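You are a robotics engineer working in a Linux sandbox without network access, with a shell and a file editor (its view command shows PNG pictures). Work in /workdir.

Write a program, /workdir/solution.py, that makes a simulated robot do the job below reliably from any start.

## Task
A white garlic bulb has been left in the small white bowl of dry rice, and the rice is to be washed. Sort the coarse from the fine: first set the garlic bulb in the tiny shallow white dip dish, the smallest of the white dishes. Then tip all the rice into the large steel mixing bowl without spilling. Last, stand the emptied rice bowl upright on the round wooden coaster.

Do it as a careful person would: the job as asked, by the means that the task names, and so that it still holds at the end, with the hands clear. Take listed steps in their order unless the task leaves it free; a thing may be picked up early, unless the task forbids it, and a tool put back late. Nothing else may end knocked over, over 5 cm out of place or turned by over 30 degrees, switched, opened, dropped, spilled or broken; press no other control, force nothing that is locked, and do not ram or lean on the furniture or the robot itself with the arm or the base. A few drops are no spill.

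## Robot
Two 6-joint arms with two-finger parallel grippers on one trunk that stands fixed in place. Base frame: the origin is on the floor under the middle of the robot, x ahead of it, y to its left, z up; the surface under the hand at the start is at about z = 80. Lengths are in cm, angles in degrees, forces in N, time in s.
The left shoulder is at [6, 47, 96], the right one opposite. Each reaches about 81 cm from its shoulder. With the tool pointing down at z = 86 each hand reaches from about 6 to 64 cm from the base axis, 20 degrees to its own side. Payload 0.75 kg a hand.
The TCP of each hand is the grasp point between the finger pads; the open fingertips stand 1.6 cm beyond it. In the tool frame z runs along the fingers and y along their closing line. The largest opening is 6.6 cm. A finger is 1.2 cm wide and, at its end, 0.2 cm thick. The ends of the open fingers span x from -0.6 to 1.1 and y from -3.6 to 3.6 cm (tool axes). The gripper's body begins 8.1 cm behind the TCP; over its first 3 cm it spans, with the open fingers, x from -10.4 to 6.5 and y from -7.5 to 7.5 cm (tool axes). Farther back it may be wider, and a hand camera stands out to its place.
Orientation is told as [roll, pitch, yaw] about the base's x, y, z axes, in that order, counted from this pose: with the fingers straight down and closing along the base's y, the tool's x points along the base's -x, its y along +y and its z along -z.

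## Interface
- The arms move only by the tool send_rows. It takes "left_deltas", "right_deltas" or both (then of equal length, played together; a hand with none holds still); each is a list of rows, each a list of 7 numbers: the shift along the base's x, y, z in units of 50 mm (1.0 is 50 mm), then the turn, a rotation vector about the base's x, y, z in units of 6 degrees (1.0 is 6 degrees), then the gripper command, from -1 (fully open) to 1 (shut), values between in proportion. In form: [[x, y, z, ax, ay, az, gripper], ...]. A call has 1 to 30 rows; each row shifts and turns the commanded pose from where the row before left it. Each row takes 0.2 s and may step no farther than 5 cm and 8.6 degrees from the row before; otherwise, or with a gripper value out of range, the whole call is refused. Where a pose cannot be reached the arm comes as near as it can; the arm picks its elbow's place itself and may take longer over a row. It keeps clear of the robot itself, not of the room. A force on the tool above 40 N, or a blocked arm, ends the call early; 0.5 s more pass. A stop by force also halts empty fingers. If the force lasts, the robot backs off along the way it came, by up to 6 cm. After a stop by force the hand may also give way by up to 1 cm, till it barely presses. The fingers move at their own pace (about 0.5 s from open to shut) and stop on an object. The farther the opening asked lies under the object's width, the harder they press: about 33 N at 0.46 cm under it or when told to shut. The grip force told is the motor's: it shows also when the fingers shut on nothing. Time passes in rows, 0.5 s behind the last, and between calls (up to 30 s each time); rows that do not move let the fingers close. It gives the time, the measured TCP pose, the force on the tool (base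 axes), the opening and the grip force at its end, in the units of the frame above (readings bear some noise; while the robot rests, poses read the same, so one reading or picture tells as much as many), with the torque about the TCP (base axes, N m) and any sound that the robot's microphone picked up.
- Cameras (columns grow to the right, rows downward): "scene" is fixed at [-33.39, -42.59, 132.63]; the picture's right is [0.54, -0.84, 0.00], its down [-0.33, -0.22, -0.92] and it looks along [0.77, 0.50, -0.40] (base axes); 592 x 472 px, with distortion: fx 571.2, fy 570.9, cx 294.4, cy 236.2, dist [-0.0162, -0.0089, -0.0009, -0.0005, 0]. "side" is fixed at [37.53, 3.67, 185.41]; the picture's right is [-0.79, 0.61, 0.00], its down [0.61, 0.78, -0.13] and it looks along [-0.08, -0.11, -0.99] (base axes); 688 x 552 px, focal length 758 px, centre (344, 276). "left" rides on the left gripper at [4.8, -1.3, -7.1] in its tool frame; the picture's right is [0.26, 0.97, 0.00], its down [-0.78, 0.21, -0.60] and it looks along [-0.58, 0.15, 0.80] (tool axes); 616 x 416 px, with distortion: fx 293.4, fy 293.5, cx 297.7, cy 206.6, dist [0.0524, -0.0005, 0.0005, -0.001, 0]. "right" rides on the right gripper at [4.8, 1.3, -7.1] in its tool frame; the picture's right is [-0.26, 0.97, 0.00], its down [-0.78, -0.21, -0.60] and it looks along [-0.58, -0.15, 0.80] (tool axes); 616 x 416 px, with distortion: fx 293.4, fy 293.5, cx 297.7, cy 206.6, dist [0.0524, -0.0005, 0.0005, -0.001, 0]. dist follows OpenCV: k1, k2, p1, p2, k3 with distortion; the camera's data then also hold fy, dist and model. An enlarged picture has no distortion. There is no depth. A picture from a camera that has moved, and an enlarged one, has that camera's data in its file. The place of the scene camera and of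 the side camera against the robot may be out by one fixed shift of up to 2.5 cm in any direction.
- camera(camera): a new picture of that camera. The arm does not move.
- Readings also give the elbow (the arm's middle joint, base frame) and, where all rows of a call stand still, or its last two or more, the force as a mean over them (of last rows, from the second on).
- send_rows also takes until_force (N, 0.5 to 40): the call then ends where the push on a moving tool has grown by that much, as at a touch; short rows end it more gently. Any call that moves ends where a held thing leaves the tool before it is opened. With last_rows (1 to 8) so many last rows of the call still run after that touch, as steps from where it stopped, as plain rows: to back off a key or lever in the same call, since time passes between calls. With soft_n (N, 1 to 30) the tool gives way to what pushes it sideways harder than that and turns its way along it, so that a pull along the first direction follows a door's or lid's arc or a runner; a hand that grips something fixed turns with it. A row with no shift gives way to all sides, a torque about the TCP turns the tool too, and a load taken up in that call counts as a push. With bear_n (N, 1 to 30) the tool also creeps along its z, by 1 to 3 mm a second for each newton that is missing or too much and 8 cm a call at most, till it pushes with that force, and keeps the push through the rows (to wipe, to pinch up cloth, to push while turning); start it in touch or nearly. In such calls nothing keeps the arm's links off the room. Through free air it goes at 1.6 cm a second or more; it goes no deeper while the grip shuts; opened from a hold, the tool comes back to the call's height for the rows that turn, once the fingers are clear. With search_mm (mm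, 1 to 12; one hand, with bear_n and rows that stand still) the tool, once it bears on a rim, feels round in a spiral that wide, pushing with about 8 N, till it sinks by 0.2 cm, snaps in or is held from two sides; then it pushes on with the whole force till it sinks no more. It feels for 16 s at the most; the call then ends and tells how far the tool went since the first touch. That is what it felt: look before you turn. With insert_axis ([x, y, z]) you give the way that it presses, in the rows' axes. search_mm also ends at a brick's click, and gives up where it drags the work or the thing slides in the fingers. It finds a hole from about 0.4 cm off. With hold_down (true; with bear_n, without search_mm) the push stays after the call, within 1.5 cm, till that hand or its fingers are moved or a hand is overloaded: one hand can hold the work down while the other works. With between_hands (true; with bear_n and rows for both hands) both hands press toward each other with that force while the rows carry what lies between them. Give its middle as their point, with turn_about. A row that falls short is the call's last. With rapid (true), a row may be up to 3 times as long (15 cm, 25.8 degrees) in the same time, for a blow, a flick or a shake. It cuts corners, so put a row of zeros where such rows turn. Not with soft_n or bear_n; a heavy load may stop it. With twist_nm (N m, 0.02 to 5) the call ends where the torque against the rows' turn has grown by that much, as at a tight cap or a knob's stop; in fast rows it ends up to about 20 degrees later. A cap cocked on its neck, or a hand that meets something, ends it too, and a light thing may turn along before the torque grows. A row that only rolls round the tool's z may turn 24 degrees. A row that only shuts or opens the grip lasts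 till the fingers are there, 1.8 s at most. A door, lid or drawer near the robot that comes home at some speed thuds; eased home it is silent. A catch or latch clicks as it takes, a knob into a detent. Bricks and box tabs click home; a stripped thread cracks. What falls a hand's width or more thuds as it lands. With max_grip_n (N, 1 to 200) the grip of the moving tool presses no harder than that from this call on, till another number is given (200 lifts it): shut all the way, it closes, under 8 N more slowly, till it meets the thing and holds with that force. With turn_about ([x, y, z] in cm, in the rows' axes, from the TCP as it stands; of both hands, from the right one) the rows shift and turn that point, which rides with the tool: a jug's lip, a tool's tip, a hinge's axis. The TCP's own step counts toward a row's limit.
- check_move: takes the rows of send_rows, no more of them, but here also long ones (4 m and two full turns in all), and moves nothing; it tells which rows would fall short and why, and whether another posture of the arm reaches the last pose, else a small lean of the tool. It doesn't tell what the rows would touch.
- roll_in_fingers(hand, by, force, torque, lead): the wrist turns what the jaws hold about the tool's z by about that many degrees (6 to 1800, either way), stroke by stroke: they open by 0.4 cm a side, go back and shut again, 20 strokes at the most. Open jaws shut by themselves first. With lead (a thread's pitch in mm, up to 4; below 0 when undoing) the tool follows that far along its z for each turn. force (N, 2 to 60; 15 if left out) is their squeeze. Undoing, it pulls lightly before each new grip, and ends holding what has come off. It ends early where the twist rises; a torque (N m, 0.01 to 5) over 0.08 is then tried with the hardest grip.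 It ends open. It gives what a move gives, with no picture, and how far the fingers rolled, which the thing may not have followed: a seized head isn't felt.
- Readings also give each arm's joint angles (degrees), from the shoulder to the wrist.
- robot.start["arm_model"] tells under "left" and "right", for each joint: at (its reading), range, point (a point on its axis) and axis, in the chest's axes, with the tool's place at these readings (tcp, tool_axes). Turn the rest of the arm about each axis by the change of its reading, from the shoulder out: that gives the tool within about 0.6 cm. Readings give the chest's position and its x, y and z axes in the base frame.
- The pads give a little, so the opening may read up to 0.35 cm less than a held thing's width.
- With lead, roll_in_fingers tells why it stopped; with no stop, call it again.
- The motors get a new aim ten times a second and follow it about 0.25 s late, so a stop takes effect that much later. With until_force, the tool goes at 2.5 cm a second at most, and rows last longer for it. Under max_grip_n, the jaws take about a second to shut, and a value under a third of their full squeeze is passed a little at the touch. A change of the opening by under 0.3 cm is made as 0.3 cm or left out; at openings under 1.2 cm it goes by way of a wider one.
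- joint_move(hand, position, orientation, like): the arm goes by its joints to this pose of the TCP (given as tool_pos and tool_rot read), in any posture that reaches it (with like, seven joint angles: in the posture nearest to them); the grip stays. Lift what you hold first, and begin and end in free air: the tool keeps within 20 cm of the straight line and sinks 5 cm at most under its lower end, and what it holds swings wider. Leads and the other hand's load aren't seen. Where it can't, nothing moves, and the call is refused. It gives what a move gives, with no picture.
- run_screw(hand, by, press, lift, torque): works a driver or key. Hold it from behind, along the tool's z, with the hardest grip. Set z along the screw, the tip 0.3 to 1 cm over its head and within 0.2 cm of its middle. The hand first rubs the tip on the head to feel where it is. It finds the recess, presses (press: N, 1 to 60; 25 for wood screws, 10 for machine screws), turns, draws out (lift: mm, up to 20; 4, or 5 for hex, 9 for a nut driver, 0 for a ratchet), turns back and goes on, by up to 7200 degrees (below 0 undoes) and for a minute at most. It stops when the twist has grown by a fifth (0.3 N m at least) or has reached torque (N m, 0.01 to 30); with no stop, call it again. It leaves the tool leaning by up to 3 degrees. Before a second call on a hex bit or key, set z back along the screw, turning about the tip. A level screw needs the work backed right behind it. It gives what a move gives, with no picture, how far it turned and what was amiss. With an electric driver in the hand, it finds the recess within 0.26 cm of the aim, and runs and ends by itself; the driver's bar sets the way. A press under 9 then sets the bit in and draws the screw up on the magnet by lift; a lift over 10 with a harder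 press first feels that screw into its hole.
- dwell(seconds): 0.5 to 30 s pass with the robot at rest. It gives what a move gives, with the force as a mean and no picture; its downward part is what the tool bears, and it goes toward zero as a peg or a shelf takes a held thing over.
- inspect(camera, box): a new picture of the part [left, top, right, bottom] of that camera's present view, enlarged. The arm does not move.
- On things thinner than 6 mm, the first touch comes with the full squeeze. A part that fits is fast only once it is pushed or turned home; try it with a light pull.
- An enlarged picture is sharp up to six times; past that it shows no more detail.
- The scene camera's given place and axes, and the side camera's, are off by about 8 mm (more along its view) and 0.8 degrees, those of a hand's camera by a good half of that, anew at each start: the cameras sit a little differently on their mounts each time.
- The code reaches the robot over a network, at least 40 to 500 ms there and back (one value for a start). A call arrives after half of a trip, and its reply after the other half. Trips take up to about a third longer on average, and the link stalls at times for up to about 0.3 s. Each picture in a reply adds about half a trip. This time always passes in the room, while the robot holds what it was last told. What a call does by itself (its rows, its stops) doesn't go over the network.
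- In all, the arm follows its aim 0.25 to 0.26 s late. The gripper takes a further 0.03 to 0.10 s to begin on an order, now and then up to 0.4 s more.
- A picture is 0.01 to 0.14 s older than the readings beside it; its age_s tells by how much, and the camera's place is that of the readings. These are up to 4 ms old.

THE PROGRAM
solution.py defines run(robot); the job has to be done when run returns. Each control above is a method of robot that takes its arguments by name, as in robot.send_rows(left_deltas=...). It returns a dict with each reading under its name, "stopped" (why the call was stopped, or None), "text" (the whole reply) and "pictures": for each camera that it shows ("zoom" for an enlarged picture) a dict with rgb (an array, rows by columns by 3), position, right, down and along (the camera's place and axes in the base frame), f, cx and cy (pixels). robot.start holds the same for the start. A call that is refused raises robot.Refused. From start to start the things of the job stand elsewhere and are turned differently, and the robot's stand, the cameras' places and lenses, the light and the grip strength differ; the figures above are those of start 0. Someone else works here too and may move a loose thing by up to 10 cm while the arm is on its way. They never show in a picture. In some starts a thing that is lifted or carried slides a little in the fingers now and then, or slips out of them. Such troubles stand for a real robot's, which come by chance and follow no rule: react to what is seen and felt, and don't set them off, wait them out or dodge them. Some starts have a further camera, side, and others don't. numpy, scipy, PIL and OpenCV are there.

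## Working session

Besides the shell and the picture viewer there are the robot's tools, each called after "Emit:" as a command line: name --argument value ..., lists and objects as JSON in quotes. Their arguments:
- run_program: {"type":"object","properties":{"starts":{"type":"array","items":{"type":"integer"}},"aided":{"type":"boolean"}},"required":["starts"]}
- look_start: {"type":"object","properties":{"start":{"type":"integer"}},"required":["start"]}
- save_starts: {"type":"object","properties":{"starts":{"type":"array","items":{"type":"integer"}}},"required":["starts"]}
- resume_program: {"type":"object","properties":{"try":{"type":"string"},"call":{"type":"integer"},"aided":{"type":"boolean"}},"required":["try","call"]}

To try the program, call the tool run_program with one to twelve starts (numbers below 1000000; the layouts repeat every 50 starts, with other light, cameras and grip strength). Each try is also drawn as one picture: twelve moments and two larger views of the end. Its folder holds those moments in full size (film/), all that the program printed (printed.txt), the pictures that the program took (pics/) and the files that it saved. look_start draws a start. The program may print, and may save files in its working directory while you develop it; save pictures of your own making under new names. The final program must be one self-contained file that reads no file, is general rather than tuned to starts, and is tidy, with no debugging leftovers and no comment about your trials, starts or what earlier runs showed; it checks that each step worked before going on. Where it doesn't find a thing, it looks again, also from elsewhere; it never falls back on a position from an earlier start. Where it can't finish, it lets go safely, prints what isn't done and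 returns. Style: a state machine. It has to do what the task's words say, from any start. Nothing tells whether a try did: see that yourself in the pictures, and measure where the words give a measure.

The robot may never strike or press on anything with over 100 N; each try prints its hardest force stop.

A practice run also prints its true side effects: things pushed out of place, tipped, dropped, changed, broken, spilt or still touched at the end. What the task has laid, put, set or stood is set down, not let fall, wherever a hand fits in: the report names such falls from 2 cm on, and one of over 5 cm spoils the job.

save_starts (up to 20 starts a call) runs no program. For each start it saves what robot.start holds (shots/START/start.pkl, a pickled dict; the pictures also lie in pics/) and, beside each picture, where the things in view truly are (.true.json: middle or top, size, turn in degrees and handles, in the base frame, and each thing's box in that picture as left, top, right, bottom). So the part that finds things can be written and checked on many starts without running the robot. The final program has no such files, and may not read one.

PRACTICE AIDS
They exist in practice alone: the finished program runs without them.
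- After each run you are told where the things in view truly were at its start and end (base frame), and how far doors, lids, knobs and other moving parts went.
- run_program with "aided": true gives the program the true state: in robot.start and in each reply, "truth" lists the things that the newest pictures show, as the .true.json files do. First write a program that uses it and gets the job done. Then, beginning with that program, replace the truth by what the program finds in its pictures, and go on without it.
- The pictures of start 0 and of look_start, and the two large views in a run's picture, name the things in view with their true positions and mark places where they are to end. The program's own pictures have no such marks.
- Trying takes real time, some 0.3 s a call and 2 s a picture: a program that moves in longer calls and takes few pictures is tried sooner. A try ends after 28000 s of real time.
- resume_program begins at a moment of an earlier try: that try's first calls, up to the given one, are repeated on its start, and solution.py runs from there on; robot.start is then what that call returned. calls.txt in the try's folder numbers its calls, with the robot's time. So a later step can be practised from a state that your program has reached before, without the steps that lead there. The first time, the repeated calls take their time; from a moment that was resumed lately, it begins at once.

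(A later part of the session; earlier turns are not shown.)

```bash
cd /workdir; ls runs | tail -20; for s in 50 52 51; do echo "=== $s"; cat runs/021_start$s/printed.txt; cat runs/021_start$s/notes.txt | cut -c1-220; done
```

```text
020_start31
020_start33
020_start34
020_start35
020_start36
020_start37
020_start38
020_start40
020_start41
020_start6
021_start42
021_start43
021_start47
021_start48
021_start49
021_start50
021_start51
021_start52
021_start53
021_start54
=== 50
scenario drop:0.38
put_garlic: the garlic bulb is not in the hand
take_garlic: the garlic bulb is not in the hand
Done.
       truth g[40.0, -27.0, 83.3] t0 f80.7 d[29.6, -12.3, 81.5] t0 f80.0 b[40.0, -27.0, 82.8] t0 f80.0 s[38.0, 11.0, 86.2] t0 f80.0 c[47.0, -15.0, 80.7] t0 f80.0
STATE survey
  #1 2.20 r 8 [28.89, -33.06, 112.13] [-0.1, 0.1, 0.1] F [9.0, 6.9, 7.9] w 6.60 0.00  err [-0.1 -0.1  0.1] 0.2 sag [ 0.1 -0.  -0.1]
  #3 4.60 r 9 [34.07, -20.91, 106.32] [-0.5, 0.5, 0.0] F [-8.3, -9.1, -4.4] w 6.60 0.00  err [ 0.1  0.1 -0.7] 0.7 sag [ 0.  -0.   0.5]
  #5 7.70 r 12 [28.95, -8.88, 108.76] [-0.1, -0.1, -0.1] F [-9.9, -16.6, -11.6] w 6.60 0.00  err [-0.1  0.1 -0.2] 0.2 sag [-0.1 -0.1  0.8]
  #7 12.50 r 19 [29.68, -50.36, 117.03] [0.7, -1.0, -0.1] F [11.0, -1.4, 8.7] w 6.60 0.10  err [-0.3 -0.4  1. ] 1.2 sag [ 0.2  0.3 -0.2]
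  #8 14.90 l 9 [29.01, 32.91, 111.72] [0.7, 0.5, -0.3] F [1.4, -0.4, 8.1] w 6.60 0.00  err [ 0.  -0.1 -0.3] 0.9 sag [-0.1  0.1  0.3]
  #10 17.40 l 9 [33.97, 21.01, 106.61] [0.4, 0.1, 0.3] F [-8.5, 10.4, -5.4] w 6.60 0.00  err [-0.   0.  -0.4] 0.5 sag [-0.   0.1  0.7]
  #12 20.40 l 12 [28.97, 8.87, 108.81] [0.1, 0.0, -0.2] F [-10.9, 19.1, -12.3] w 6.60 0.00  err [-0.  -0.1 -0.2] 0.2 sag [-0.1  0.2  0.9]
mount right [ 0.26 -0.13 -0.15]
mount left [ 0.36 -0.19  0.08]
STATE search
     sight steel bowl [37.6 11.4 80. ]
     sight coaster [ 46.8 -14.8  80. ]
     sight rice bowl [ 39.94 -26.81  80.  ]
     sight dip dish [ 29.48 -12.05  80.  ]
  #14 29.80 l 19 [29.64, 49.55, 116.95] [-2.8, 0.6, 2.3] F [13.4, 0.4, 10.3] w 6.60 0.10  err [-0.1  0.1  0.9] 1.6 sag [-0.  0. -0.]
STATE review
  #15 33.90 r 18 [28.06, -13.59, 99.55] [-4.5, -0.7, 54.5] F [0.4, -1.5, 3.5] w 6.60 0.10  err [-0.3  0.2 -0.9] 0.9 sag [ 0.2 -0.   0.6]
  #16 look r True tool [ 27.68 -13.98  99.96] shift [-0.38 -0.39  0.41] tilt [1.24 4.34 0.18]
     sight dip dish [ 29.47 -12.04  80.  ]
     garlic_in dip dish None
STATE seek_garlic
  #17 36.80 r 10 [38.18, -27.77, 100.93] [-3.1, -3.9, 30.8] F [13.4, 9.6, 3.5] w 6.60 0.10  err [-0.  -0.1  0.3] 0.3 sag [0.3 0.  0.3]
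  #18 look r True tool [ 37.84 -27.77 101.24] shift [-0.34 -0.    0.31] tilt [2.92 3.41 0.24]
     sight rice bowl [ 39.94 -26.78  80.  ]
     garlic_in rice bowl [ 39.8 -26.7  80. ]
STATE take_garlic
  #19 39.00 r 6 [40.54, -26.66, 96.35] [-4.3, -1.2, 29.7] F [-11.4, -7.3, -2.5] w 6.60 0.00  err [-0.1 -0.1 -0.3] 0.3 sag [0.4 0.  0.6]
  #20 look r True tool [ 40.22 -26.71  96.63] shift [-0.32 -0.05  0.28] tilt [ 2.85  3.44 -0.26]
  #21 41.80 r 10 [40.49, -26.51, 88.68] [-4.2, -1.4, 30.1] F [3.2, 1.6, 5.3] w 6.60 0.10  err [-0.1  0.  -0.1] 0.3 sag [ 0.5 -0.   0.7]
  #22 look r True tool [ 40.26 -26.65  88.93] shift [-0.23 -0.14  0.25] tilt [ 2.54  3.23 -1.13]
  #23 44.50 r 9 [40.51, -26.55, 85.87] [-3.9, -1.3, 31.2] F [2.5, 0.6, 6.0] w 6.60 0.10  err [-0.  -0.1  0.1] 0.2 sag [0.6 0.  0.7]
  #24 47.00 r 10 [40.56, -26.51, 83.87] [-3.9, -1.5, 31.3] F [3.6, 1.6, 6.0] w 6.60 0.10  err [ 0.  -0.1  0.1] 0.1 sag [0.6 0.1 0.6]
       truth g[40.3, -26.8, 83.9] t7 f81.0
  #25 49.00 r 5 [40.49, -26.56, 83.72] [-3.9, -1.6, 31.3] F [3.5, 1.8, 4.4] w 5.43 14.40 
  #26 51.40 r 9 [40.73, -26.36, 87.08] [-3.8, -2.0, 31.3] F [-1.1, -0.8, -8.9] w 5.42 13.80  err [0.2 0.1 0.1] 0.5 sag [0.4 0.1 0.5]
       truth g[40.6, -26.8, 87.1] t8 f84.2
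  #27 53.10 r 6 [40.35, -26.55, 85.74] [-3.7, -1.1, 30.9] F [2.2, 2.3, 5.0] w 5.42 13.40  err [-0.2 -0.1 -0.2] 0.5 sag [0.7 0.1 0.7]
       truth g[40.2, -26.9, 85.8] t8 f82.8
  #28 55.10 r 7 [40.55, -26.45, 85.02] [-3.7, -1.5, 31.0] F [2.8, 1.3, 4.9] w 5.42 13.10  err [-0.  -0.   0.1] 0.2 sag [0.7 0.1 0.7]
       truth g[40.4, -26.9, 85.1] t8 f82.1
  #29 56.50 r 3 [40.53, -26.47, 84.99] [-3.7, -1.5, 31.0] F [3.7, 2.9, 5.1] w 6.21 0.00 
       truth g[40.3, -27.0, 84.2] t4 f81.4
  #30 58.20 r 6 [40.54, -26.34, 84.41] [-3.7, -1.6, 31.4] F [2.9, 1.0, 5.6] w 6.21 0.00  err [-0.   0.1  0.1] 0.3 sag [0.6 0.  0.5]
  #31 60.40 r 5 [40.55, -26.34, 84.31] [-3.7, -1.6, 31.5] F [-1.5, -2.1, 3.3] w 5.45 13.90 
  #32 63.60 r 13 [40.73, -26.15, 90.78] [-4.0, -2.0, 31.7] F [-0.3, -0.9, -8.3] w 5.43 14.10  err [0.2 0.2 0. ] 0.5 sag [ 0.4 -0.   0.5]
       truth g[40.4, -26.7, 90.5] t4 f87.8
STATE put_garlic
  #33 66.00 r 9 [36.18, -21.09, 90.91] [-4.0, -2.3, 31.7] F [10.6, 8.2, -3.6] w 5.43 13.40  err [-0.  -0.   0.1] 0.3 sag [0.4 0.  0.4]
       truth g[35.8, -21.7, 90.7] t4 f87.9
  #34 67.20 r 3 [36.12, -21.15, 90.91] [-4.0, -2.0, 31.6] F [6.6, 5.3, -4.7] w 6.60 0.10 
       truth g[33.2, -21.8, 83.2] t62 f78.7
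  #35 71.20 r 5 [36.01, -21.11, 90.96] [-4.2, -2.0, 31.6] F [6.2, 5.2, -2.8] w 0.08 0.00 
EXC Trouble('the garlic bulb is not in the hand')
STATE recover
  #36 72.50 r 3 [35.94, -21.17, 90.97] [-4.2, -1.7, 31.6] F [-0.7, -1.5, -6.1] w 3.19 0.10 
  #37 74.70 r 8 [35.99, -21.09, 94.05] [-4.2, -1.5, 31.5] F [-0.2, -0.9, -8.7] w 3.19 0.00  err [0.1 0.1 0.1] 0.2 sag [0.3 0.  0.3]
  #38 76.50 r 6 [35.92, -21.13, 96.74] [-4.2, -1.6, 31.4] F [-1.4, -0.7, -8.4] w 3.19 0.00  err [ 0.  0. -0.] 0.2 sag [ 0.3 -0.   0.3]
  #39 77.80 r 3 [35.91, -21.08, 96.79] [-4.1, -1.6, 31.8] F [1.7, 1.8, -6.4] w 6.58 0.10 
STATE review
  #40 80.40 r 10 [28.37, -13.89, 100.8] [-4.1, 0.3, 57.5] F [1.9, 2.2, -6.1] w 6.58 0.00  err [0.1 0.1 0. ] 0.3 sag [0.2 0.  0.3]
  #41 look r True tool [ 27.99 -14.26 101.26] shift [-0.38 -0.37  0.46] tilt [1.35 4.42 0.37]
     sight dip dish [ 29.45 -11.98  80.  ]
     garlic_in dip dish None
STATE seek_garlic
  #42 83.40 r 10 [38.17, -27.74, 100.54] [-3.4, -3.8, 30.6] F [11.8, 8.6, 3.5] w 6.58 0.00  err [-0. -0.  0.] 0.1 sag [0.2 0.  0.3]
  #43 look r True tool [ 37.83 -27.74 100.85] shift [-0.34  0.    0.31] tilt [2.91 3.43 0.18]
     sight rice bowl [ 39.94 -26.78  80.  ]
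     garlic_in rice bowl None
  #44 85.80 r 7 [34.22, -22.85, 100.4] [-4.5, -0.9, 40.6] F [-9.0, -9.6, -4.5] w 6.58 0.00  err [-0.   0.  -0.3] 0.5 sag [ 0.2 -0.   0.6]
  #45 look r True tool [ 33.77 -22.97 100.75] shift [-0.45 -0.12  0.35] tilt [2.35 3.94 0.2 ]
     sight garlic bulb [ 33.4 -22.   80. ]
STATE take_garlic
  #46 88.00 r 6 [34.08, -21.67, 96.55] [-4.4, -1.3, 40.1] F [1.2, 1.7, 6.3] w 6.58 0.00  err [-0.1 -0.1 -0.1] 0.3 sag [ 0.3 -0.   0.7]
  #47 look r True tool [ 33.69 -21.84  96.89] shift [-0.39 -0.17  0.34] tilt [ 2.13  3.88 -0.31]
  #48 90.90 r 10 [33.93, -21.72, 87.65] [-4.1, -1.8, 40.4] F [2.0, 2.2, 6.5] w 6.58 0.00  err [-0.2 -0.2  0.1] 0.2 sag [ 0.6 -0.   0.6]
  #49 look r True tool [ 33.67 -22.01  87.94] shift [-0.26 -0.29  0.29] tilt [ 1.72  3.46 -1.39]
     sight garlic bulb [ 33.9 -22.   80. ]
  #50 93.60 r 9 [34.4, -21.4, 84.66] [-3.2, -1.4, 41.1] F [1.1, 2.7, 5.9] w 6.59 1.00  err [-0.1  0.   0. ] 0.5 sag [ 0.6 -0.1  0.5]
  #51 96.10 r 10 [34.92, -21.38, 83.18] [-3.9, -2.6, 41.8] F [4.3, 5.2, 13.4] w 6.60 1.30  err [0.4 0.1 0.6] 1.2 sag [ 0.3  0.1 -0.1]
       truth g[33.8, -21.8, 82.8] t88 f78.8 b[39.8, -27.4, 83.0] t3 f79.8
  #52 102.50 r 5 [35.12, -21.44, 83.18] [-4.3, -3.0, 42.4] F [3.4, 1.4, 13.3] w 6.32 13.40 
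       truth g[34.2, -21.9, 82.8] t89 f78.8 b[39.7, -27.7, 82.8] t0 f80.0
EXC Trouble('the garlic bulb is not in the hand')
STATE recover
  #53 104.20 r 3 [35.05, -21.51, 83.03] [-4.3, -2.7, 42.3] F [-0.1, -2.5, 8.2] w 6.50 5.80 
  #54 106.30 r 8 [34.86, -21.64, 85.65] [-4.2, -2.4, 42.0] F [-1.0, 0.2, -8.2] w 6.31 0.00  err [-0.1 -0.1 -0.4] 0.4 sag [0.4 0.1 0.3]
       truth g[33.5, -20.7, 82.2] t115 f77.5
  #55 108.90 r 10 [34.85, -21.34, 96.83] [-4.2, -2.7, 42.2] F [3.0, 2.2, -6.5] w 6.31 0.00  err [0.1 0.2 0.1] 0.1 sag [0.2 0.1 0.2]
  #56 110.10 r 3 [34.74, -21.31, 96.89] [-4.3, -2.5, 42.4] F [-1.1, -3.1, -8.6] w 6.60 0.00 
STATE review
  #57 112.00 r 7 [28.28, -13.77, 100.28] [-4.1, 0.1, 57.6] F [-7.6, -13.6, -5.6] w 6.60 0.10  err [-0.  -0.  -0.4] 0.6 sag [0.2 0.  0.6]
  #58 look r True tool [ 27.86 -14.13 100.69] shift [-0.42 -0.36  0.41] tilt [1.31 4.35 0.31]
     sight dip dish [ 29.45 -11.98  80.  ]
     garlic_in dip dish None
STATE seek_garlic
  #59 115.20 r 10 [38.18, -27.57, 101.15] [-3.2, -4.1, 30.9] F [12.2, 9.5, 3.2] w 6.60 0.00  err [-0.   0.1  0.6] 0.5 sag [ 0.2 -0.1  0.1]
  #60 look r True tool [ 37.83 -27.59 101.48] shift [-0.35 -0.02  0.33] tilt [2.91 3.4  0.26]
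     sight rice bowl [ 39.55 -27.71  80.  ]
     garlic_in rice bowl None
  #61 117.70 r 7 [33.33, -23.52, 100.7] [-4.2, -1.4, 40.8] F [7.8, 5.7, -0.6] w 6.60 0.10  err [-0.  -0.2  0. ] 0.3 sag [0.3 0.  0.1]
  #62 look r True tool [ 32.88 -23.64 101.04] shift [-0.45 -0.12  0.34] tilt [2.35 3.91 0.2 ]
     sight garlic bulb [ 33.9 -21.1  80. ]
STATE take_garlic
  #63 123.20 r 22 [34.06, -20.69, 96.22] [0.1, 4.6, 129.8] F [-9.0, -10.4, -2.0] w 6.60 0.10  err [-0.  -0.  -0.4] 1.6 sag [0.3 0.  0.5]
  #64 look r True tool [ 33.75 -21.02  96.54] shift [-0.31 -0.33  0.32] tilt [ 2.41  4.09 -0.26]
  #65 126.30 r 10 [33.71, -20.61, 87.61] [-1.4, 4.3, 130.3] F [3.1, 1.2, 5.8] w 6.60 0.00  err [-0.2 -0.2  0. ] 0.3 sag [ 0.6 -0.   0.5]
       truth d[35.9, -12.6, 81.5] t0 f80.0
  #66 look r True tool [ 33.53 -21.02  87.87] shift [-0.18 -0.41  0.26] tilt [ 1.9   3.76 -1.28]
     sight garlic bulb [ 33.7 -20.9  80. ]
  #67 129.30 r 9 [33.54, -20.15, 84.63] [-1.7, 4.0, 131.2] F [3.8, 2.7, 6.2] w 6.60 0.00  err [-0.1  0.  -0. ] 0.1 sag [ 0.6 -0.1  0.5]
  #68 131.60 r 9 [33.65, -20.18, 82.59] [-1.8, 4.0, 131.4] F [0.8, 1.8, 5.7] w 6.60 0.10  err [ 0. -0. -0.] 0.3 sag [ 0.6 -0.   0.5]
  #69 133.80 r 5 [33.59, -20.28, 82.43] [-1.5, 3.8, 131.2] F [0.8, 1.3, 4.5] w 5.25 13.60 
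       truth g[33.5, -20.4, 82.1] t120 f77.4
  #70 137.40 r 15 [33.85, -20.08, 90.95] [-1.7, 3.9, 131.3] F [-1.0, 0.1, -9.5] w 5.25 13.60  err [0.3 0.2 0.2] 0.3 sag [0.3 0.  0.3]
       truth g[33.6, -20.2, 90.6] t119 f85.9
STATE put_garlic
  #71 look r True tool [ 33.63 -20.45  91.24] shift [-0.22 -0.37  0.29] tilt [ 2.2   3.84 -0.94]
  #72 142.60 r 21 [27.88, -11.48, 90.46] [-3.6, -3.1, 30.7] F [-5.5, -13.2, -2.4] w 5.25 13.50  err [-0.2 -0.1 -0.3] 1.0 sag [ 0.4 -0.1  0.6]
       truth g[28.2, -12.1, 90.2] t119 f85.5
  #73 look r True tool [ 27.62 -11.87  90.81] shift [-0.26 -0.39  0.35] tilt [ 0.8   4.06 -0.88]
     sight dip dish None
  #74 146.40 r 13 [26.23, -3.2, 98.41] [-3.0, -3.1, 31.2] F [-6.7, -18.9, -5.8] w 5.25 13.60  err [ 0.2  0.2 -0.3] 0.3 sag [0.2 0.  0.9]
       truth g[26.6, -3.9, 98.2] t120 f93.5
  #75 look r True tool [26.02 -3.66 98.87] shift [-0.21 -0.46  0.46] tilt [0.55 4.45 0.6 ]
     sight dip dish [ 35.91 -12.37  80.  ]
STATE put_garlic
  #76 look r True tool [26.02 -3.66 98.86] shift [-0.21 -0.46  0.45] tilt [0.55 4.44 0.6 ]
  #77 150.90 r 14 [34.22, -11.72, 90.72] [-2.9, -3.0, 39.2] F [1.8, 3.3, 5.9] w 5.25 13.60  err [-0.2 -0.1  0.1] 0.5 sag [ 0.4 -0.1  0.8]
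       truth g[34.6, -12.2, 90.4] t119 f85.7
  #78 look r True tool [ 34.02 -12.07  91.08] shift [-0.2  -0.35  0.36] tilt [ 1.46  3.97 -0.63]
     sight dip dish [ 35.8  -12.31  80.  ]
  #79 153.60 r 8 [36.35, -11.78, 87.66] [-3.7, -2.1, 40.4] F [-9.5, -10.9, 0.0] w 5.24 13.60  err [ 0.  -0.1 -0. ] 0.3 sag [ 0.5 -0.   0.8]
       truth g[36.7, -12.3, 87.4] t119 f82.7
  #80 look r True tool [ 36.17 -12.15  87.99] shift [-0.18 -0.37  0.33] tilt [ 1.58  3.9  -0.83]
  #81 156.10 r 8 [36.27, -11.79, 84.77] [-3.7, -1.4, 41.2] F [3.3, 2.3, 5.5] w 5.24 13.50  err [-0.  -0.1  0. ] 0.6 sag [ 0.6 -0.   0.8]
       truth g[36.7, -12.3, 84.5] t120 f79.8
  #82 158.10 r 7 [36.28, -11.66, 83.72] [-3.5, -2.0, 41.2] F [2.5, 3.0, 4.9] w 5.24 12.90  err [-0.  0. -0.] 0.4 sag [ 0.6 -0.   0.8]
       truth g[36.7, -12.2, 83.4] t119 f78.7
  #83 159.40 r 3 [36.26, -11.7, 83.55] [-3.8, -2.2, 41.2] F [3.1, 3.6, 3.6] w 5.84 0.00 
       truth g[36.8, -12.2, 82.8] t120 f78.2
  #84 161.60 r 8 [36.39, -11.53, 86.67] [-4.1, -2.8, 41.0] F [-0.2, -1.6, -8.2] w 5.84 0.10  err [0.1 0.2 0.1] 0.7 sag [ 0.4 -0.   0.6]
  #85 164.20 r 10 [36.42, -11.56, 96.68] [-3.7, -2.2, 41.0] F [0.5, 1.1, -7.6] w 5.84 0.10  err [0.2 0.2 0. ] 0.2 sag [0.1 0.  0.6]
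  #86 165.50 r 3 [36.38, -11.53, 96.73] [-3.5, -2.2, 41.0] F [2.4, 3.3, -6.6] w 6.60 0.10 
STATE review
  #87 167.30 r 6 [34.29, -13.84, 100.81] [-3.8, -1.3, 50.3] F [12.1, 14.6, 1.8] w 6.60 0.10  err [-0.1 -0.   0.1] 0.2 sag [ 0.2 -0.   0.5]
  #88 look r True tool [ 33.96 -14.18 101.23] shift [-0.33 -0.34  0.42] tilt [1.83 4.23 0.55]
     sight dip dish [ 35.82 -12.3   80.  ]
     garlic_in dip dish [ 36.3 -12.3  80. ]
  #89 170.10 r 8 [37.74, -28.57, 100.88] [-3.8, -3.7, 29.5] F [12.6, 8.9, 3.8] w 6.60 0.10  err [0.  0.  0.3] 0.3 sag [ 0.1 -0.1  0.2]
  #90 look r True tool [ 37.4  -28.56 101.19] shift [-0.34  0.01  0.31] tilt [2.95 3.42 0.19]
     sight rice bowl [ 39.56 -27.72  80.  ]
     rice_area rice bowl 30.89
STATE take_bowl
     plan_grip 1.10 right lean -35.00 [ 33.95 -27.72  85.15]
  #91 172.80 r 3 [37.71, -28.67, 100.84] [-3.9, -3.7, 29.6] F [9.0, 5.4, 0.6] w 3.20 0.00 
  #92 179.00 r 28 [31.67, -36.38, 97.19] [-17.4, -30.6, 100.1] F [11.4, 1.1, 2.0] w 3.20 0.00  err [-0.1 -0.2  0.5] 0.7 sag [ 0.2  0.1 -0.3]
  #93 look r True tool [ 32.22 -36.24  98.21] shift [0.55 0.14 1.02] tilt [ 4.4  -0.32 -0.2 ]
  #94 182.10 r 10 [31.86, -32.16, 89.64] [-12.7, -30.0, 97.5] F [1.4, -2.8, 5.5] w 3.20 0.10  err [-0.3  0.  -0.5] 0.7 sag [0.5 0.1 0.2]
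  #95 look r True tool [ 32.52 -32.13  90.48] shift [0.66 0.03 0.84] tilt [ 4.    0.29 -1.3 ]
  #96 185.40 r 11 [32.97, -29.09, 86.27] [-13.8, -30.2, 99.2] F [-8.9, -4.6, 4.5] w 3.20 0.20  err [ 0. -0. -0.] 0.3 sag [0.5 0.1 0.2]
  #97 187.80 r 9 [33.54, -27.56, 84.47] [-15.2, -30.0, 100.1] F [-3.8, -4.2, 5.7] w 3.20 0.10  err [0.2 0.1 0.2] 0.9 sag [0.3 0.1 0. ]
  #98 189.10 r 3 [33.49, -27.58, 84.36] [-14.9, -29.8, 99.7] F [-8.6, -2.7, 2.1] w 1.30 0.10 
  #99 190.50 r 3 [33.45, -27.55, 84.27] [-14.6, -30.1, 99.5] F [-1.5, -0.7, 2.6] w 0.31 29.90 
  #100 192.80 r 9 [33.2, -27.75, 87.27] [-14.0, -30.4, 98.8] F [-2.0, 1.4, -11.9] w 0.31 30.10  err [-0.2 -0.1 -0. ] 0.6 sag [0.5 0.1 0.1]
       truth b[39.5, -27.9, 85.9] t1 f82.9
     measure_grip -0.09
  #101 look r True tool [ 33.92 -27.8   88.01] shift [ 0.72 -0.05  0.74] tilt [ 3.77  0.7  -1.58]
  #102 196.50 r 12 [30.06, -29.5, 100.03] [-14.7, -29.9, 100.0] F [4.7, 3.6, -9.9] w 0.31 29.70  err [0.2 0.1 0.1] 0.4 sag [ 0.2  0.1 -0. ]
       truth b[35.8, -29.2, 98.8] t2 f95.7
     measure_grip -0.16
  #103 look r True tool [ 30.26 -29.39 100.94] shift [0.2  0.11 0.91] tilt [4.04 1.24 0.24]
STATE pour
  #104 203.30 r 27 [24.77, 12.12, 97.71] [-10.1, -28.5, 105.2] F [-8.9, -24.1, -8.7] w 0.31 30.30  err [-0.1  0.  -1.9] 1.4 sag [ 0.3 -0.   1.8]
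       truth b[30.5, 12.1, 95.6] t6 f91.9
     measure_grip -0.18
  #105 look r False tool [24.97 12.23 98.62] shift [0.2  0.11 0.91] tilt [4.04 1.24 0.24]
  #106 207.90 l 17 [32.18, 35.34, 123.71] [-3.7, -16.7, -88.7] F [-11.8, 3.2, -17.6] w 6.60 0.10  err [ 0.4 -0.1 -0.4] 1.6 sag [-0.4 -0.   0.3]
< truncated lines 206-477 >
...114.4] F [3.4, 1.2, 4.2] w 0.24 33.00  err [ 0. -0. -0.] 0.2 sag [0.6 0.2 1.3]
       truth b[46.9, -10.0, 84.7] t3 f81.4
  #122 256.20 r 5 [42.02, -12.26, 87.86] [-13.1, -40.2, 114.6] F [1.0, -1.9, 3.8] w 0.24 32.50  err [-0.1 -0.  -0. ] 0.3 sag [0.6 0.2 1.3]
       truth b[46.8, -9.9, 84.4] t3 f81.1
  #123 258.00 r 6 [42.15, -12.18, 87.87] [-13.3, -40.2, 114.8] F [-14.3, -8.3, 2.6] w 0.24 33.00  err [0.  0.1 0.4] 0.4 sag [0.6 0.2 1.3]
  #124 259.80 r 6 [42.37, -12.06, 87.76] [-14.2, -40.3, 115.4] F [-12.5, -6.1, 3.8] w 0.24 33.20  err [0.2 0.2 0.6] 1.1 sag [0.6 0.2 1.3]
       truth b[47.1, -9.7, 84.4] t4 f81.1
  #125 261.40 r 5 [42.43, -12.03, 87.82] [-14.3, -40.4, 115.3] F [-7.3, -3.5, 1.8] w 0.24 32.80  err [0.1 0.  0.1] 0.2 sag [0.6 0.2 1.3]
     set_down [ 0.28  0.23 -0.16]
  #126 262.90 r 3 [42.48, -12.03, 87.82] [-14.5, -40.3, 115.5] F [-6.6, -3.9, 1.4] w 3.23 0.00 
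       truth b[47.2, -9.4, 84.2] t0 f81.4
  #127 265.30 r 9 [42.9, -14.48, 91.18] [-15.3, -40.3, 116.2] F [14.0, 8.1, -4.3] w 3.23 0.00  err [0.3 0.1 0.4] 0.6 sag [0.4 0.3 0.9]
  #128 267.70 r 9 [43.03, -20.31, 97.83] [-14.6, -40.3, 115.4] F [-2.0, 0.9, -8.4] w 3.23 0.10  err [0.  0.  0.2] 0.2 sag [0.3 0.2 0.8]
  #129 269.10 r 3 [43.09, -20.3, 97.94] [-14.9, -40.2, 115.6] F [-3.1, 0.0, -8.3] w 6.59 0.10 
STATE review
  #130 275.10 r 27 [30.76, -11.1, 101.5] [3.9, -0.4, 51.7] F [-4.2, -7.7, -0.9] w 6.59 0.00  err [-0.1  0.3 -0.1] 1.0 sag [0.1 0.  0.9]
  #131 look r True tool [ 30.89 -10.76 101.13] shift [ 0.13  0.34 -0.37] tilt [-0.85 -2.27  3.34]
     sight dip dish [31.85 -9.26 80.  ]
     garlic_in dip dish [32.5 -8.3 80. ]
  #132 280.00 r 19 [45.02, -12.25, 100.94] [2.1, -0.3, 38.5] F [-21.1, -18.3, -9.8] w 6.59 0.10  err [ 0.  -0.  -0.4] 0.1 sag [0.1 0.1 1.3]
  #133 look r True tool [ 45.03 -11.9  100.64] shift [ 0.01  0.35 -0.3 ] tilt [-1.29 -2.06  2.92]
     sight rice bowl [47.08 -9.41 81.4 ]
     rice_area rice bowl 0.27
STATE finish
  #134 285.70 r 23 [29.93, -50.73, 117.71] [1.1, 1.0, -3.0] F [10.7, -0.7, 7.9] w 6.59 0.10  err [-0.1 -0.4  1.4] 1.1 sag [ 0.1  0.4 -0.1]
cpu 24.11
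=== 51
scenario move:b:take_garlic:200:8
Done.
       truth g[40.0, -22.0, 83.3] t0 f80.7 d[32.1, -8.3, 81.5] t0 f80.0 b[40.0, -22.0, 82.8] t0 f80.0 s[38.0, 16.0, 86.2] t0 f80.0 c[47.0, -10.0, 80.7] t0 f80.0
STATE survey
  #1 3.60 r 15 [28.8, -33.19, 112.23] [0.3, 0.3, -0.3] F [9.4, 6.6, 7.6] w 6.59 0.00  err [-0.2 -0.2  0.2] 0.5 sag [ 0.3  0.1 -0.2]
  #3 6.10 r 9 [34.07, -20.91, 106.48] [-0.2, 0.1, 0.4] F [-8.4, -9.9, -5.0] w 6.59 0.10  err [ 0.1  0.1 -0.5] 0.5 sag [0.2 0.  0.3]
  #5 9.20 r 12 [29.04, -8.78, 108.77] [-0.3, -0.3, 0.3] F [-9.1, -17.0, -10.3] w 6.59 0.10  err [ 0.   0.2 -0.2] 0.5 sag [-0.1 -0.   0.5]
  #7 14.20 r 19 [29.88, -50.19, 116.87] [1.1, -0.3, -0.2] F [11.6, -0.5, 7.6] w 6.59 0.00  err [-0.1 -0.2  0.9] 1.2 sag [ 0.   0.2 -0.4]
  #8 16.60 l 9 [28.99, 32.93, 111.56] [0.6, 0.8, 0.0] F [0.3, 0.3, 6.2] w 6.59 0.00  err [-0.  -0.1 -0.4] 1.0 sag [-0.   0.1  0.4]
  #10 19.10 l 9 [33.93, 20.98, 106.74] [0.3, -0.1, 0.0] F [-9.6, 9.5, -5.4] w 6.59 0.10  err [-0.1 -0.  -0.3] 0.3 sag [0.  0.1 0.7]
  #12 22.20 l 12 [29.17, 8.94, 108.77] [0.2, 0.0, -0.2] F [-9.5, 16.4, -10.2] w 6.59 0.10  err [ 0.2 -0.1 -0.2] 0.3 sag [-0.1  0.   0.9]
mount right [-0.03 -0.33 -0.28]
mount left [-0.37  0.3   1.32]
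STATE search
     sight steel bowl [37.6 16.2 80. ]
     sight coaster [46.8 -9.6 80. ]
     sight rice bowl [ 39.97 -21.47  80.  ]
     sight dip dish [32.14 -7.88 80.  ]
  #14 30.90 l 19 [29.8, 50.51, 117.08] [0.5, 1.6, 1.4] F [10.0, 0.7, 7.6] w 6.59 0.00  err [-0.2  0.   0.9] 1.4 sag [ 0.1 -0.1  0. ]
STATE review
  #15 35.10 r 18 [30.44, -10.49, 100.16] [-2.8, 0.4, 54.6] F [-7.5, -13.2, -2.5] w 6.59 0.00  err [-0.4 -0.2 -0.9] 0.7 sag [ 0.4 -0.   0.5]
  #16 look r True tool [ 30.39 -10.09 100.2 ] shift [-0.05  0.4   0.04] tilt [1.63 2.46 0.59]
     sight dip dish [32.13 -7.89 80.  ]
     garlic_in dip dish None
STATE seek_garlic
  #17 37.60 r 8 [38.15, -23.39, 101.13] [-2.9, -1.4, 36.6] F [13.6, 11.4, 3.5] w 6.59 0.10  err [ 0.1 -0.   0.2] 0.3 sag [0.3 0.1 0.3]
  #18 look r True tool [ 38.09 -22.79 101.13] shift [-0.06  0.6   0.  ] tilt [2.22 1.75 0.54]
     sight rice bowl [ 39.98 -21.48  80.  ]
     garlic_in rice bowl [ 39.9 -21.4  80. ]
STATE take_garlic
  #19 40.20 r 8 [40.25, -21.95, 96.78] [-3.0, -1.2, 19.5] F [-11.5, -8.7, -1.2] w 6.59 0.10  err [-0.1 -0.1 -0.2] 0.4 sag [0.5 0.1 0.6]
  #20 look r True tool [ 40.17 -21.4   96.79] shift [-0.08  0.55  0.01] tilt [2.12 1.73 0.25]
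  #21 43.10 r 10 [40.11, -21.94, 87.87] [-2.4, -1.0, 19.8] F [0.4, 1.2, 5.8] w 6.59 0.10  err [-0.3 -0.1 -0. ] 0.2 sag [0.8 0.  0.6]
  #22 look r True tool [ 40.07 -21.44  87.93] shift [-0.04  0.5   0.06] tilt [ 1.97  1.55 -0.4 ]
     sight garlic bulb [ 39.9 -21.5  80. ]
  #23 45.80 r 9 [40.33, -21.85, 84.97] [-2.2, -0.8, 20.5] F [1.4, 1.7, 6.2] w 6.59 0.10  err [-0.   0.   0.1] 0.2 sag [0.8 0.  0.5]
  #24 48.40 r 10 [40.47, -21.77, 83.34] [-2.1, -1.0, 20.2] F [2.1, 2.2, 12.7] w 6.52 0.10  err [0.1 0.1 0.5] 0.4 sag [ 0.6  0.  -0. ]
       truth g[40.4, -21.9, 83.8] t3 f81.1
  #25 50.70 r 5 [40.36, -22.01, 82.68] [-2.4, -0.7, 20.2] F [-3.4, -2.1, 3.4] w 4.88 12.30 
       truth g[40.0, -21.8, 84.1] t59 f79.9
  #26 54.30 r 15 [40.47, -21.99, 90.37] [-2.8, -0.5, 20.3] F [1.6, 1.8, -10.4] w 4.86 15.50  err [ 0.1  0.  -0.6] 0.5 sag [0.5 0.1 0.5]
       truth g[40.1, -21.7, 91.7] t60 f87.6
STATE put_garlic
  #27 look r True tool [ 40.42 -21.5   90.38] shift [-0.05  0.49  0.01] tilt [ 2.05  1.6  -0.21]
  #28 58.40 r 16 [30.5, -8.15, 90.99] [-2.7, -0.5, 30.0] F [-8.1, -14.6, -1.9] w 4.79 12.60  err [-0.1  0.  -0. ] 0.3 sag [0.5 0.  0.6]
       truth g[30.1, -7.9, 92.6] t56 f88.5
  #29 look r True tool [30.46 -7.83 91.06] shift [-0.04  0.32  0.07] tilt [ 1.45  2.27 -0.03]
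     sight dip dish [32.  -7.8 80. ]
  #30 61.00 r 8 [32.31, -7.91, 87.97] [-2.5, -1.0, 30.1] F [-7.4, -11.3, 2.0] w 4.79 13.00  err [-0.1 -0.  -0. ] 0.3 sag [ 0.6 -0.1  0.6]
       truth g[31.9, -7.7, 89.6] t56 f85.4
  #31 look r True tool [32.28 -7.59 88.06] shift [-0.03  0.32  0.09] tilt [ 1.44  2.17 -0.18]
  #32 63.40 r 8 [32.33, -8.13, 84.74] [-2.4, -0.9, 30.3] F [1.6, 3.4, 5.5] w 4.79 12.50  err [-0.1 -0.2 -0.2] 0.3 sag [ 0.8 -0.   0.8]
       truth g[32.0, -7.9, 86.3] t56 f82.2
  #33 65.40 r 7 [32.39, -7.88, 84.09] [-2.3, -1.5, 30.3] F [1.8, 0.5, 6.0] w 4.79 12.30  err [-0.   0.   0.1] 0.4 sag [ 0.8 -0.   0.7]
       truth g[32.0, -7.7, 85.7] t55 f81.6
  #34 66.80 r 3 [32.37, -7.87, 84.06] [-2.3, -1.4, 30.2] F [-2.1, -0.9, 4.9] w 5.38 0.00 
       truth g[32.4, -7.4, 83.9] t61 f80.2
  #35 69.00 r 8 [32.48, -7.69, 86.98] [-2.3, -1.5, 30.2] F [0.8, 1.1, -8.3] w 5.38 0.10  err [ 0.1  0.2 -0.1] 0.1 sag [ 0.6 -0.   0.8]
  #36 71.30 r 9 [32.48, -7.61, 96.99] [-2.3, -1.6, 30.0] F [1.6, 1.9, -8.2] w 5.38 0.10  err [0.2 0.3 0.1] 0.3 sag [ 0.3 -0.1  0.7]
  #37 72.70 r 3 [32.39, -7.53, 97.05] [-1.9, -1.5, 30.3] F [5.7, 7.9, -4.8] w 6.57 0.10 
STATE review
  #38 75.30 r 10 [30.54, -10.1, 101.02] [-2.0, 0.7, 56.6] F [10.3, 16.2, 1.9] w 6.57 0.10  err [-0.1  0.1  0.1] 0.9 sag [ 0.2 -0.2  0.6]
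  #39 look r True tool [ 30.51  -9.7  101.08] shift [-0.03  0.4   0.06] tilt [1.64 2.49 0.69]
     sight dip dish [32.13 -7.89 80.  ]
     garlic_in dip dish [32.6 -7.2 80. ]
  #40 78.50 r 11 [30.62, -26.4, 101.54] [-2.6, -2.1, 40.3] F [10.0, 11.5, 4.1] w 6.57 0.10  err [ 0.  -0.2  0.6] 0.7 sag [ 0.3 -0.1 -0. ]
  #41 look r True tool [ 30.53 -25.75 101.55] shift [-0.09  0.65  0.01] tilt [2.13 1.91 0.41]
     sight rice bowl [ 39.97 -21.49  80.  ]
  #42 81.10 r 8 [38.2, -23.69, 100.59] [-3.2, -0.7, 36.6] F [-12.4, -8.0, -5.2] w 6.57 0.00  err [ 0.1 -0.  -0.4] 0.4 sag [0.2 0.  0.4]
  #43 look r True tool [ 38.14 -23.1  100.59] shift [-0.06  0.59 -0.  ] tilt [2.23 1.79 0.5 ]
     sight rice bowl [ 40.   -21.48  80.  ]
     rice_area rice bowl 31.98
STATE take_bowl
     plan_grip 1.69 right lean -35.00 [ 36.39 -17.19  85.15]
  #44 83.60 r 3 [38.23, -23.69, 100.6] [-3.2, -0.7, 36.6] F [-6.3, -3.3, -0.3] w 3.17 0.00 
  #45 86.80 r 13 [28.15, -21.52, 97.53] [-17.8, -34.2, 50.1] F [6.7, 11.9, 0.3] w 3.17 0.10  err [-0.2 -0.2  0.5] 0.8 sag [ 0.5 -0.  -0.1]
  #46 look r True tool [ 28.26 -21.45  97.25] shift [ 0.11  0.07 -0.28] tilt [ 0.49  1.82 -0.75]
  #47 89.70 r 10 [32.14, -19.03, 91.03] [-17.0, -34.2, 50.5] F [-7.0, -8.6, 2.5] w 3.17 0.00  err [-0.   0.  -0.4] 0.8 sag [ 0.5 -0.1  0.3]
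  #48 look r True tool [ 32.43 -19.17  90.93] shift [ 0.29 -0.14 -0.1 ] tilt [ 0.53  1.36 -1.24]
  #49 92.80 r 11 [34.8, -17.75, 87.24] [-16.2, -34.8, 50.2] F [-6.2, -6.9, 4.5] w 3.17 0.00  err [ 0.1 -0.1 -0. ] 0.3 sag [0.6 0.  0.3]
  #50 95.20 r 9 [35.97, -17.08, 85.16] [-16.1, -34.5, 50.6] F [-7.2, -6.1, 5.1] w 3.17 0.10  err [-0.1 -0.  -0.1] 0.2 sag [ 0.6 -0.   0.3]
  #51 96.60 r 3 [36.04, -17.01, 85.18] [-15.7, -34.7, 50.6] F [-6.6, -5.6, 4.4] w 1.29 0.60 
  #52 97.90 r 3 [36.07, -16.99, 85.15] [-15.5, -34.9, 49.9] F [-5.3, -7.7, 3.5] w 0.40 33.30 
  #53 100.30 r 9 [36.13, -17.03, 88.03] [-15.7, -34.7, 49.8] F [2.3, 1.0, -11.2] w 0.40 33.50  err [ 0.   0.  -0.2] 0.6 sag [ 0.6 -0.   0.6]
       truth b[40.1, -21.9, 85.8] t3 f82.6
     measure_grip 0.26
  #54 look r True tool [ 36.53 -17.18  87.93] shift [ 0.4  -0.15 -0.1 ] tilt [ 0.64  1.01 -1.42]
  #55 104.00 r 12 [32.93, -19.33, 100.88] [-15.9, -34.3, 50.5] F [3.8, 1.7, -11.7] w 0.40 32.80  err [0.1 0.1 0.1] 0.1 sag [ 0.4 -0.   0.4]
       truth b[36.6, -23.8, 98.6] t3 f95.4
     measure_grip 0.29
  #56 look r True tool [ 33.06 -19.21 100.61] shift [ 0.13  0.12 -0.27] tilt [ 0.91  1.75 -0.39]
STATE pour
  #57 110.10 r 23 [25.31, 12.96, 99.87] [-12.2, -34.6, 97.6] F [-8.2, -22.2, -7.0] w 0.32 33.30  err [-0.1  0.1 -1.3] 1.4 sag [ 0.3 -0.1  1.8]
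       truth b[30.9, 13.0, 97.7] t2 f94.6
     measure_grip 0.05
  #58 look r True tool [25.72 13.02 99.97] shift [0.41 0.06 0.1 ] tilt [1.19 1.99 0.45]
  #59 114.20 l 14 [23.88, 30.54, 118.16] [-2.2, -10.2, -59.4] F [6.9, -3.0, 5.6] w 6.59 0.00  err [-0.1  0.1  0. ] 0.2 sag [ 0.2 -0.  -0. ]
  #60 look l True tool [ 24.06  30.14 117.86] shift [ 0.18 -0.4  -0.3 ] tilt [-0.05 -3.24  0.23]
     sight steel bowl [37.8 16.4 80. ]
  #61 119.00 r 19 [28.11, 16.44, 106.36] [58.4, -41.5, 29.5] F [1.0, 0.6, 4.2] w 0.32 33.10  err [ 0.1  0.2 -0.2] 0.7 sag [ 0.1 -0.1  1.9]
       truth b[31.0, 17.3, 101.8] t56 f94.4
  #62 122.00 r 12 [29.35, 15.27, 105.63] [69.8, -36.9, 22.0] F [10.3, 19.3, -3.7] w 0.32 32.80  err [ 0.1  0.1 -0.3] 0.5 sag [-0.  -0.1  2.2]
       truth b[31.8, 16.6, 101.1] t65 f93.4
  #63 126.80 r 21 [33.53, 11.52, 106.83] [98.6, -19.5, 8.4] F [-1.3, 1.3, 4.4] w 0.32 33.20  err [-0.  -0.1  0.3] 0.2 sag [ 0.1 -0.   1.9]
       truth b[34.4, 14.5, 103.1] t96 f95.7
  #64 131.40 r 20 [37.81, 8.27, 109.68] [120.0, 1.6, 4.5] F [1.0, 0.9, 2.5] w 0.32 33.00  err [ 0.1  0.1 -0.3] 1.0 sag [-0.2 -0.   2.1]
       truth b[37.5, 12.2, 107.8] t125 f100.1
  #66 139.60 r 28 [24.98, 12.64, 100.82] [-11.9, -35.9, 98.1] F [9.5, 24.9, -1.5] w 0.32 32.70  err [-0.1 -0.3 -0. ] 1.6 sag [ 0.2 -0.   2.2]
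       truth b[30.6, 12.8, 98.6] t3 f95.4
  #67 look l True tool [ 24.07  30.2  117.94] shift [ 0.19 -0.34 -0.22] tilt [-0.13 -3.17  0.23]
     rice_area steel bowl 108.75
  #68 143.60 l 14 [30.27, 50.47, 115.9] [0.1, 3.8, -0.6] F [-7.4, -1.6, -8.8] w 6.59 0.10  err [ 0.5  0.1 -0.3] 0.7 sag [-0.2 -0.1  0.3]
STATE stand_bowl
  #69 148.40 r 21 [37.84, -12.54, 101.83] [-14.2, -32.9, 97.8] F [9.5, 8.1, -4.5] w 0.29 32.50  err [-0.1 -0.2  1.2] 0.7 sag [0.3 0.1 0.9]
       truth b[43.5, -12.4, 99.8] t3 f96.5
     measure_grip 0.15
  #70 look r True tool [ 38.16 -12.17 102.09] shift [0.32 0.37 0.26] tilt [2.3  1.1  0.06]
  #71 152.50 r 13 [42.6, -20.03, 93.49] [-13.3, -33.4, 67.6] F [-0.4, 0.7, 4.4] w 0.29 32.70  err [-0.3 -0.1  0.1] 0.6 sag [ 0.7 -0.   0.8]
       truth b[47.7, -22.9, 91.1] t3 f87.9
     measure_grip 0.05
  #72 look r True tool [ 42.98 -19.81  93.57] shift [0.38 0.22 0.08] tilt [ 1.74  0.8  -0.7 ]
     sight coaster [46.6 -9.8 80. ]
  #73 156.80 r 15 [40.69, -10.08, 89.86] [-12.0, -30.2, 96.9] F [-10.8, -9.8, -1.2] w 0.27 33.30  err [ 0.  -0.1 -0.2] 0.6 sag [0.7 0.1 1. ]
       truth b[46.5, -10.1, 87.6] t2 f84.5
     measure_grip 0.38
  #74 look r True tool [41.13 -9.78 90.19] shift [0.44 0.3  0.33] tilt [ 2.11  0.95 -0.58]
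  #75 159.40 r 6 [40.45, -10.22, 88.57] [-13.9, -30.7, 98.2] F [1.5, -0.2, 5.3] w 0.27 33.40  err [-0.1 -0.1 -0. ] 0.4 sag [0.9 0.1 1. ]
       truth b[46.3, -10.2, 86.4] t2 f83.3
  #76 161.10 r 6 [40.56, -10.04, 87.74] [-14.2, -31.0, 98.7] F [0.6, 1.4, 5.4] w 0.27 32.80  err [-0.  0.  0.] 0.3 sag [0.8 0.  1. ]
       truth b[46.4, -10.0, 85.6] t3 f82.4
  #77 162.90 r 6 [40.51, -10.04, 87.33] [-13.8, -31.6, 98.2] F [0.7, 1.5, 5.1] w 0.27 32.70  err [-0.1  0.   0. ] 0.6 sag [0.8 0.  1. ]
       truth b[46.4, -10.0, 85.1] t3 f81.9
  #78 164.70 r 6 [40.48, -10.1, 86.89] [-13.7, -31.5, 98.1] F [0.5, 0.1, 4.4] w 0.27 32.90  err [-0.1 -0.  -0. ] 0.5 sag [0.8 0.  1. ]
       truth b[46.4, -10.1, 84.7] t3 f81.5
  #79 166.30 r 5 [40.55, -10.1, 86.58] [-13.8, -31.3, 98.0] F [-9.1, -7.1, 2.8] w 0.27 32.90  err [-0.  -0.   0.1] 0.4 sag [0.8 0.  1. ]
       truth b[46.5, -10.1, 84.4] t3 f81.2
  #80 168.10 r 6 [40.61, -9.98, 86.4] [-14.6, -31.5, 98.7] F [3.0, 1.5, 8.2] w 0.27 33.40  err [0.  0.1 0.3] 0.7 sag [0.8 0.  1. ]
  #81 169.80 r 6 [40.58, -9.97, 86.35] [-14.9, -31.9, 99.1] F [1.8, 0.9, 8.6] w 0.27 33.10  err [0.  0.1 0.5] 1.2 sag [0.8 0.  1. ]
  #82 171.40 r 5 [40.55, -9.97, 86.31] [-15.4, -32.2, 99.7] F [6.2, 3.9, 5.8] w 0.27 33.20  err [-0.  0. -0.] 0.6 sag [0.8 0.  1. ]
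     set_down [-0.02  0.12 -0.3 ]
  #83 173.60 r 3 [40.55, -9.96, 86.32] [-15.4, -32.2, 99.8] F [-3.1, -0.4, 0.0] w 3.17 0.10 
       truth b[46.7, -9.7, 84.2] t0 f81.4
  #84 176.00 r 9 [40.01, -11.92, 89.55] [-16.0, -32.7, 100.4] F [11.8, 10.1, -7.5] w 3.17 0.00  err [0.1 0.2 0.2] 0.8 sag [ 0.6 -0.1  0.7]
  #85 178.40 r 9 [38.55, -17.6, 96.97] [-15.5, -32.1, 99.8] F [11.7, 8.5, -3.4] w 3.17 0.00  err [ 0.2 -0.1  0.3] 0.1 sag [0.6 0.1 0.4]
  #86 180.20 r 3 [38.54, -17.54, 97.03] [-15.5, -32.4, 99.9] F [-0.7, 2.3, 0.0] w 6.57 0.10 
STATE review
  #87 185.00 r 21 [30.35, -9.91, 100.57] [-1.6, 0.4, 56.2] F [-5.2, -10.4, -3.3] w 6.57 0.10  err [ 0.   0.4 -0.1] 1.1 sag [ 0.2 -0.1  0.6]
  #88 look r True tool [ 30.3   -9.49 100.62] shift [-0.05  0.42  0.05] tilt [1.61 2.45 0.64]
     sight dip dish [32.14 -7.89 80.  ]
     garlic_in dip dish [32.6 -7.2 80. ]
  #89 189.30 r 16 [44.7, -11.95, 100.67] [-2.8, -1.8, 42.0] F [-17.2, -16.8, -8.1] w 6.57 0.10  err [-0.1 -0.  -0.3] 0.4 sag [ 0.3 -0.1  0.8]
  #90 look r True tool [ 44.6  -11.59 100.65] shift [-0.1   0.36 -0.02] tilt [2.15 1.92 1.17]
     sight rice bowl [46.62 -9.24 81.4 ]
     rice_area rice bowl 0.00
STATE finish
  #91 195.10 r 23 [30.21, -50.58, 117.09] [-2.2, -3.3, -1.2] F [11.5, 0.0, 7.7] w 6.57 0.00  err [ 0.1 -0.2  1.1] 1.4 sag [ 0.2  0.1 -0.2]
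cpu 17.72
```

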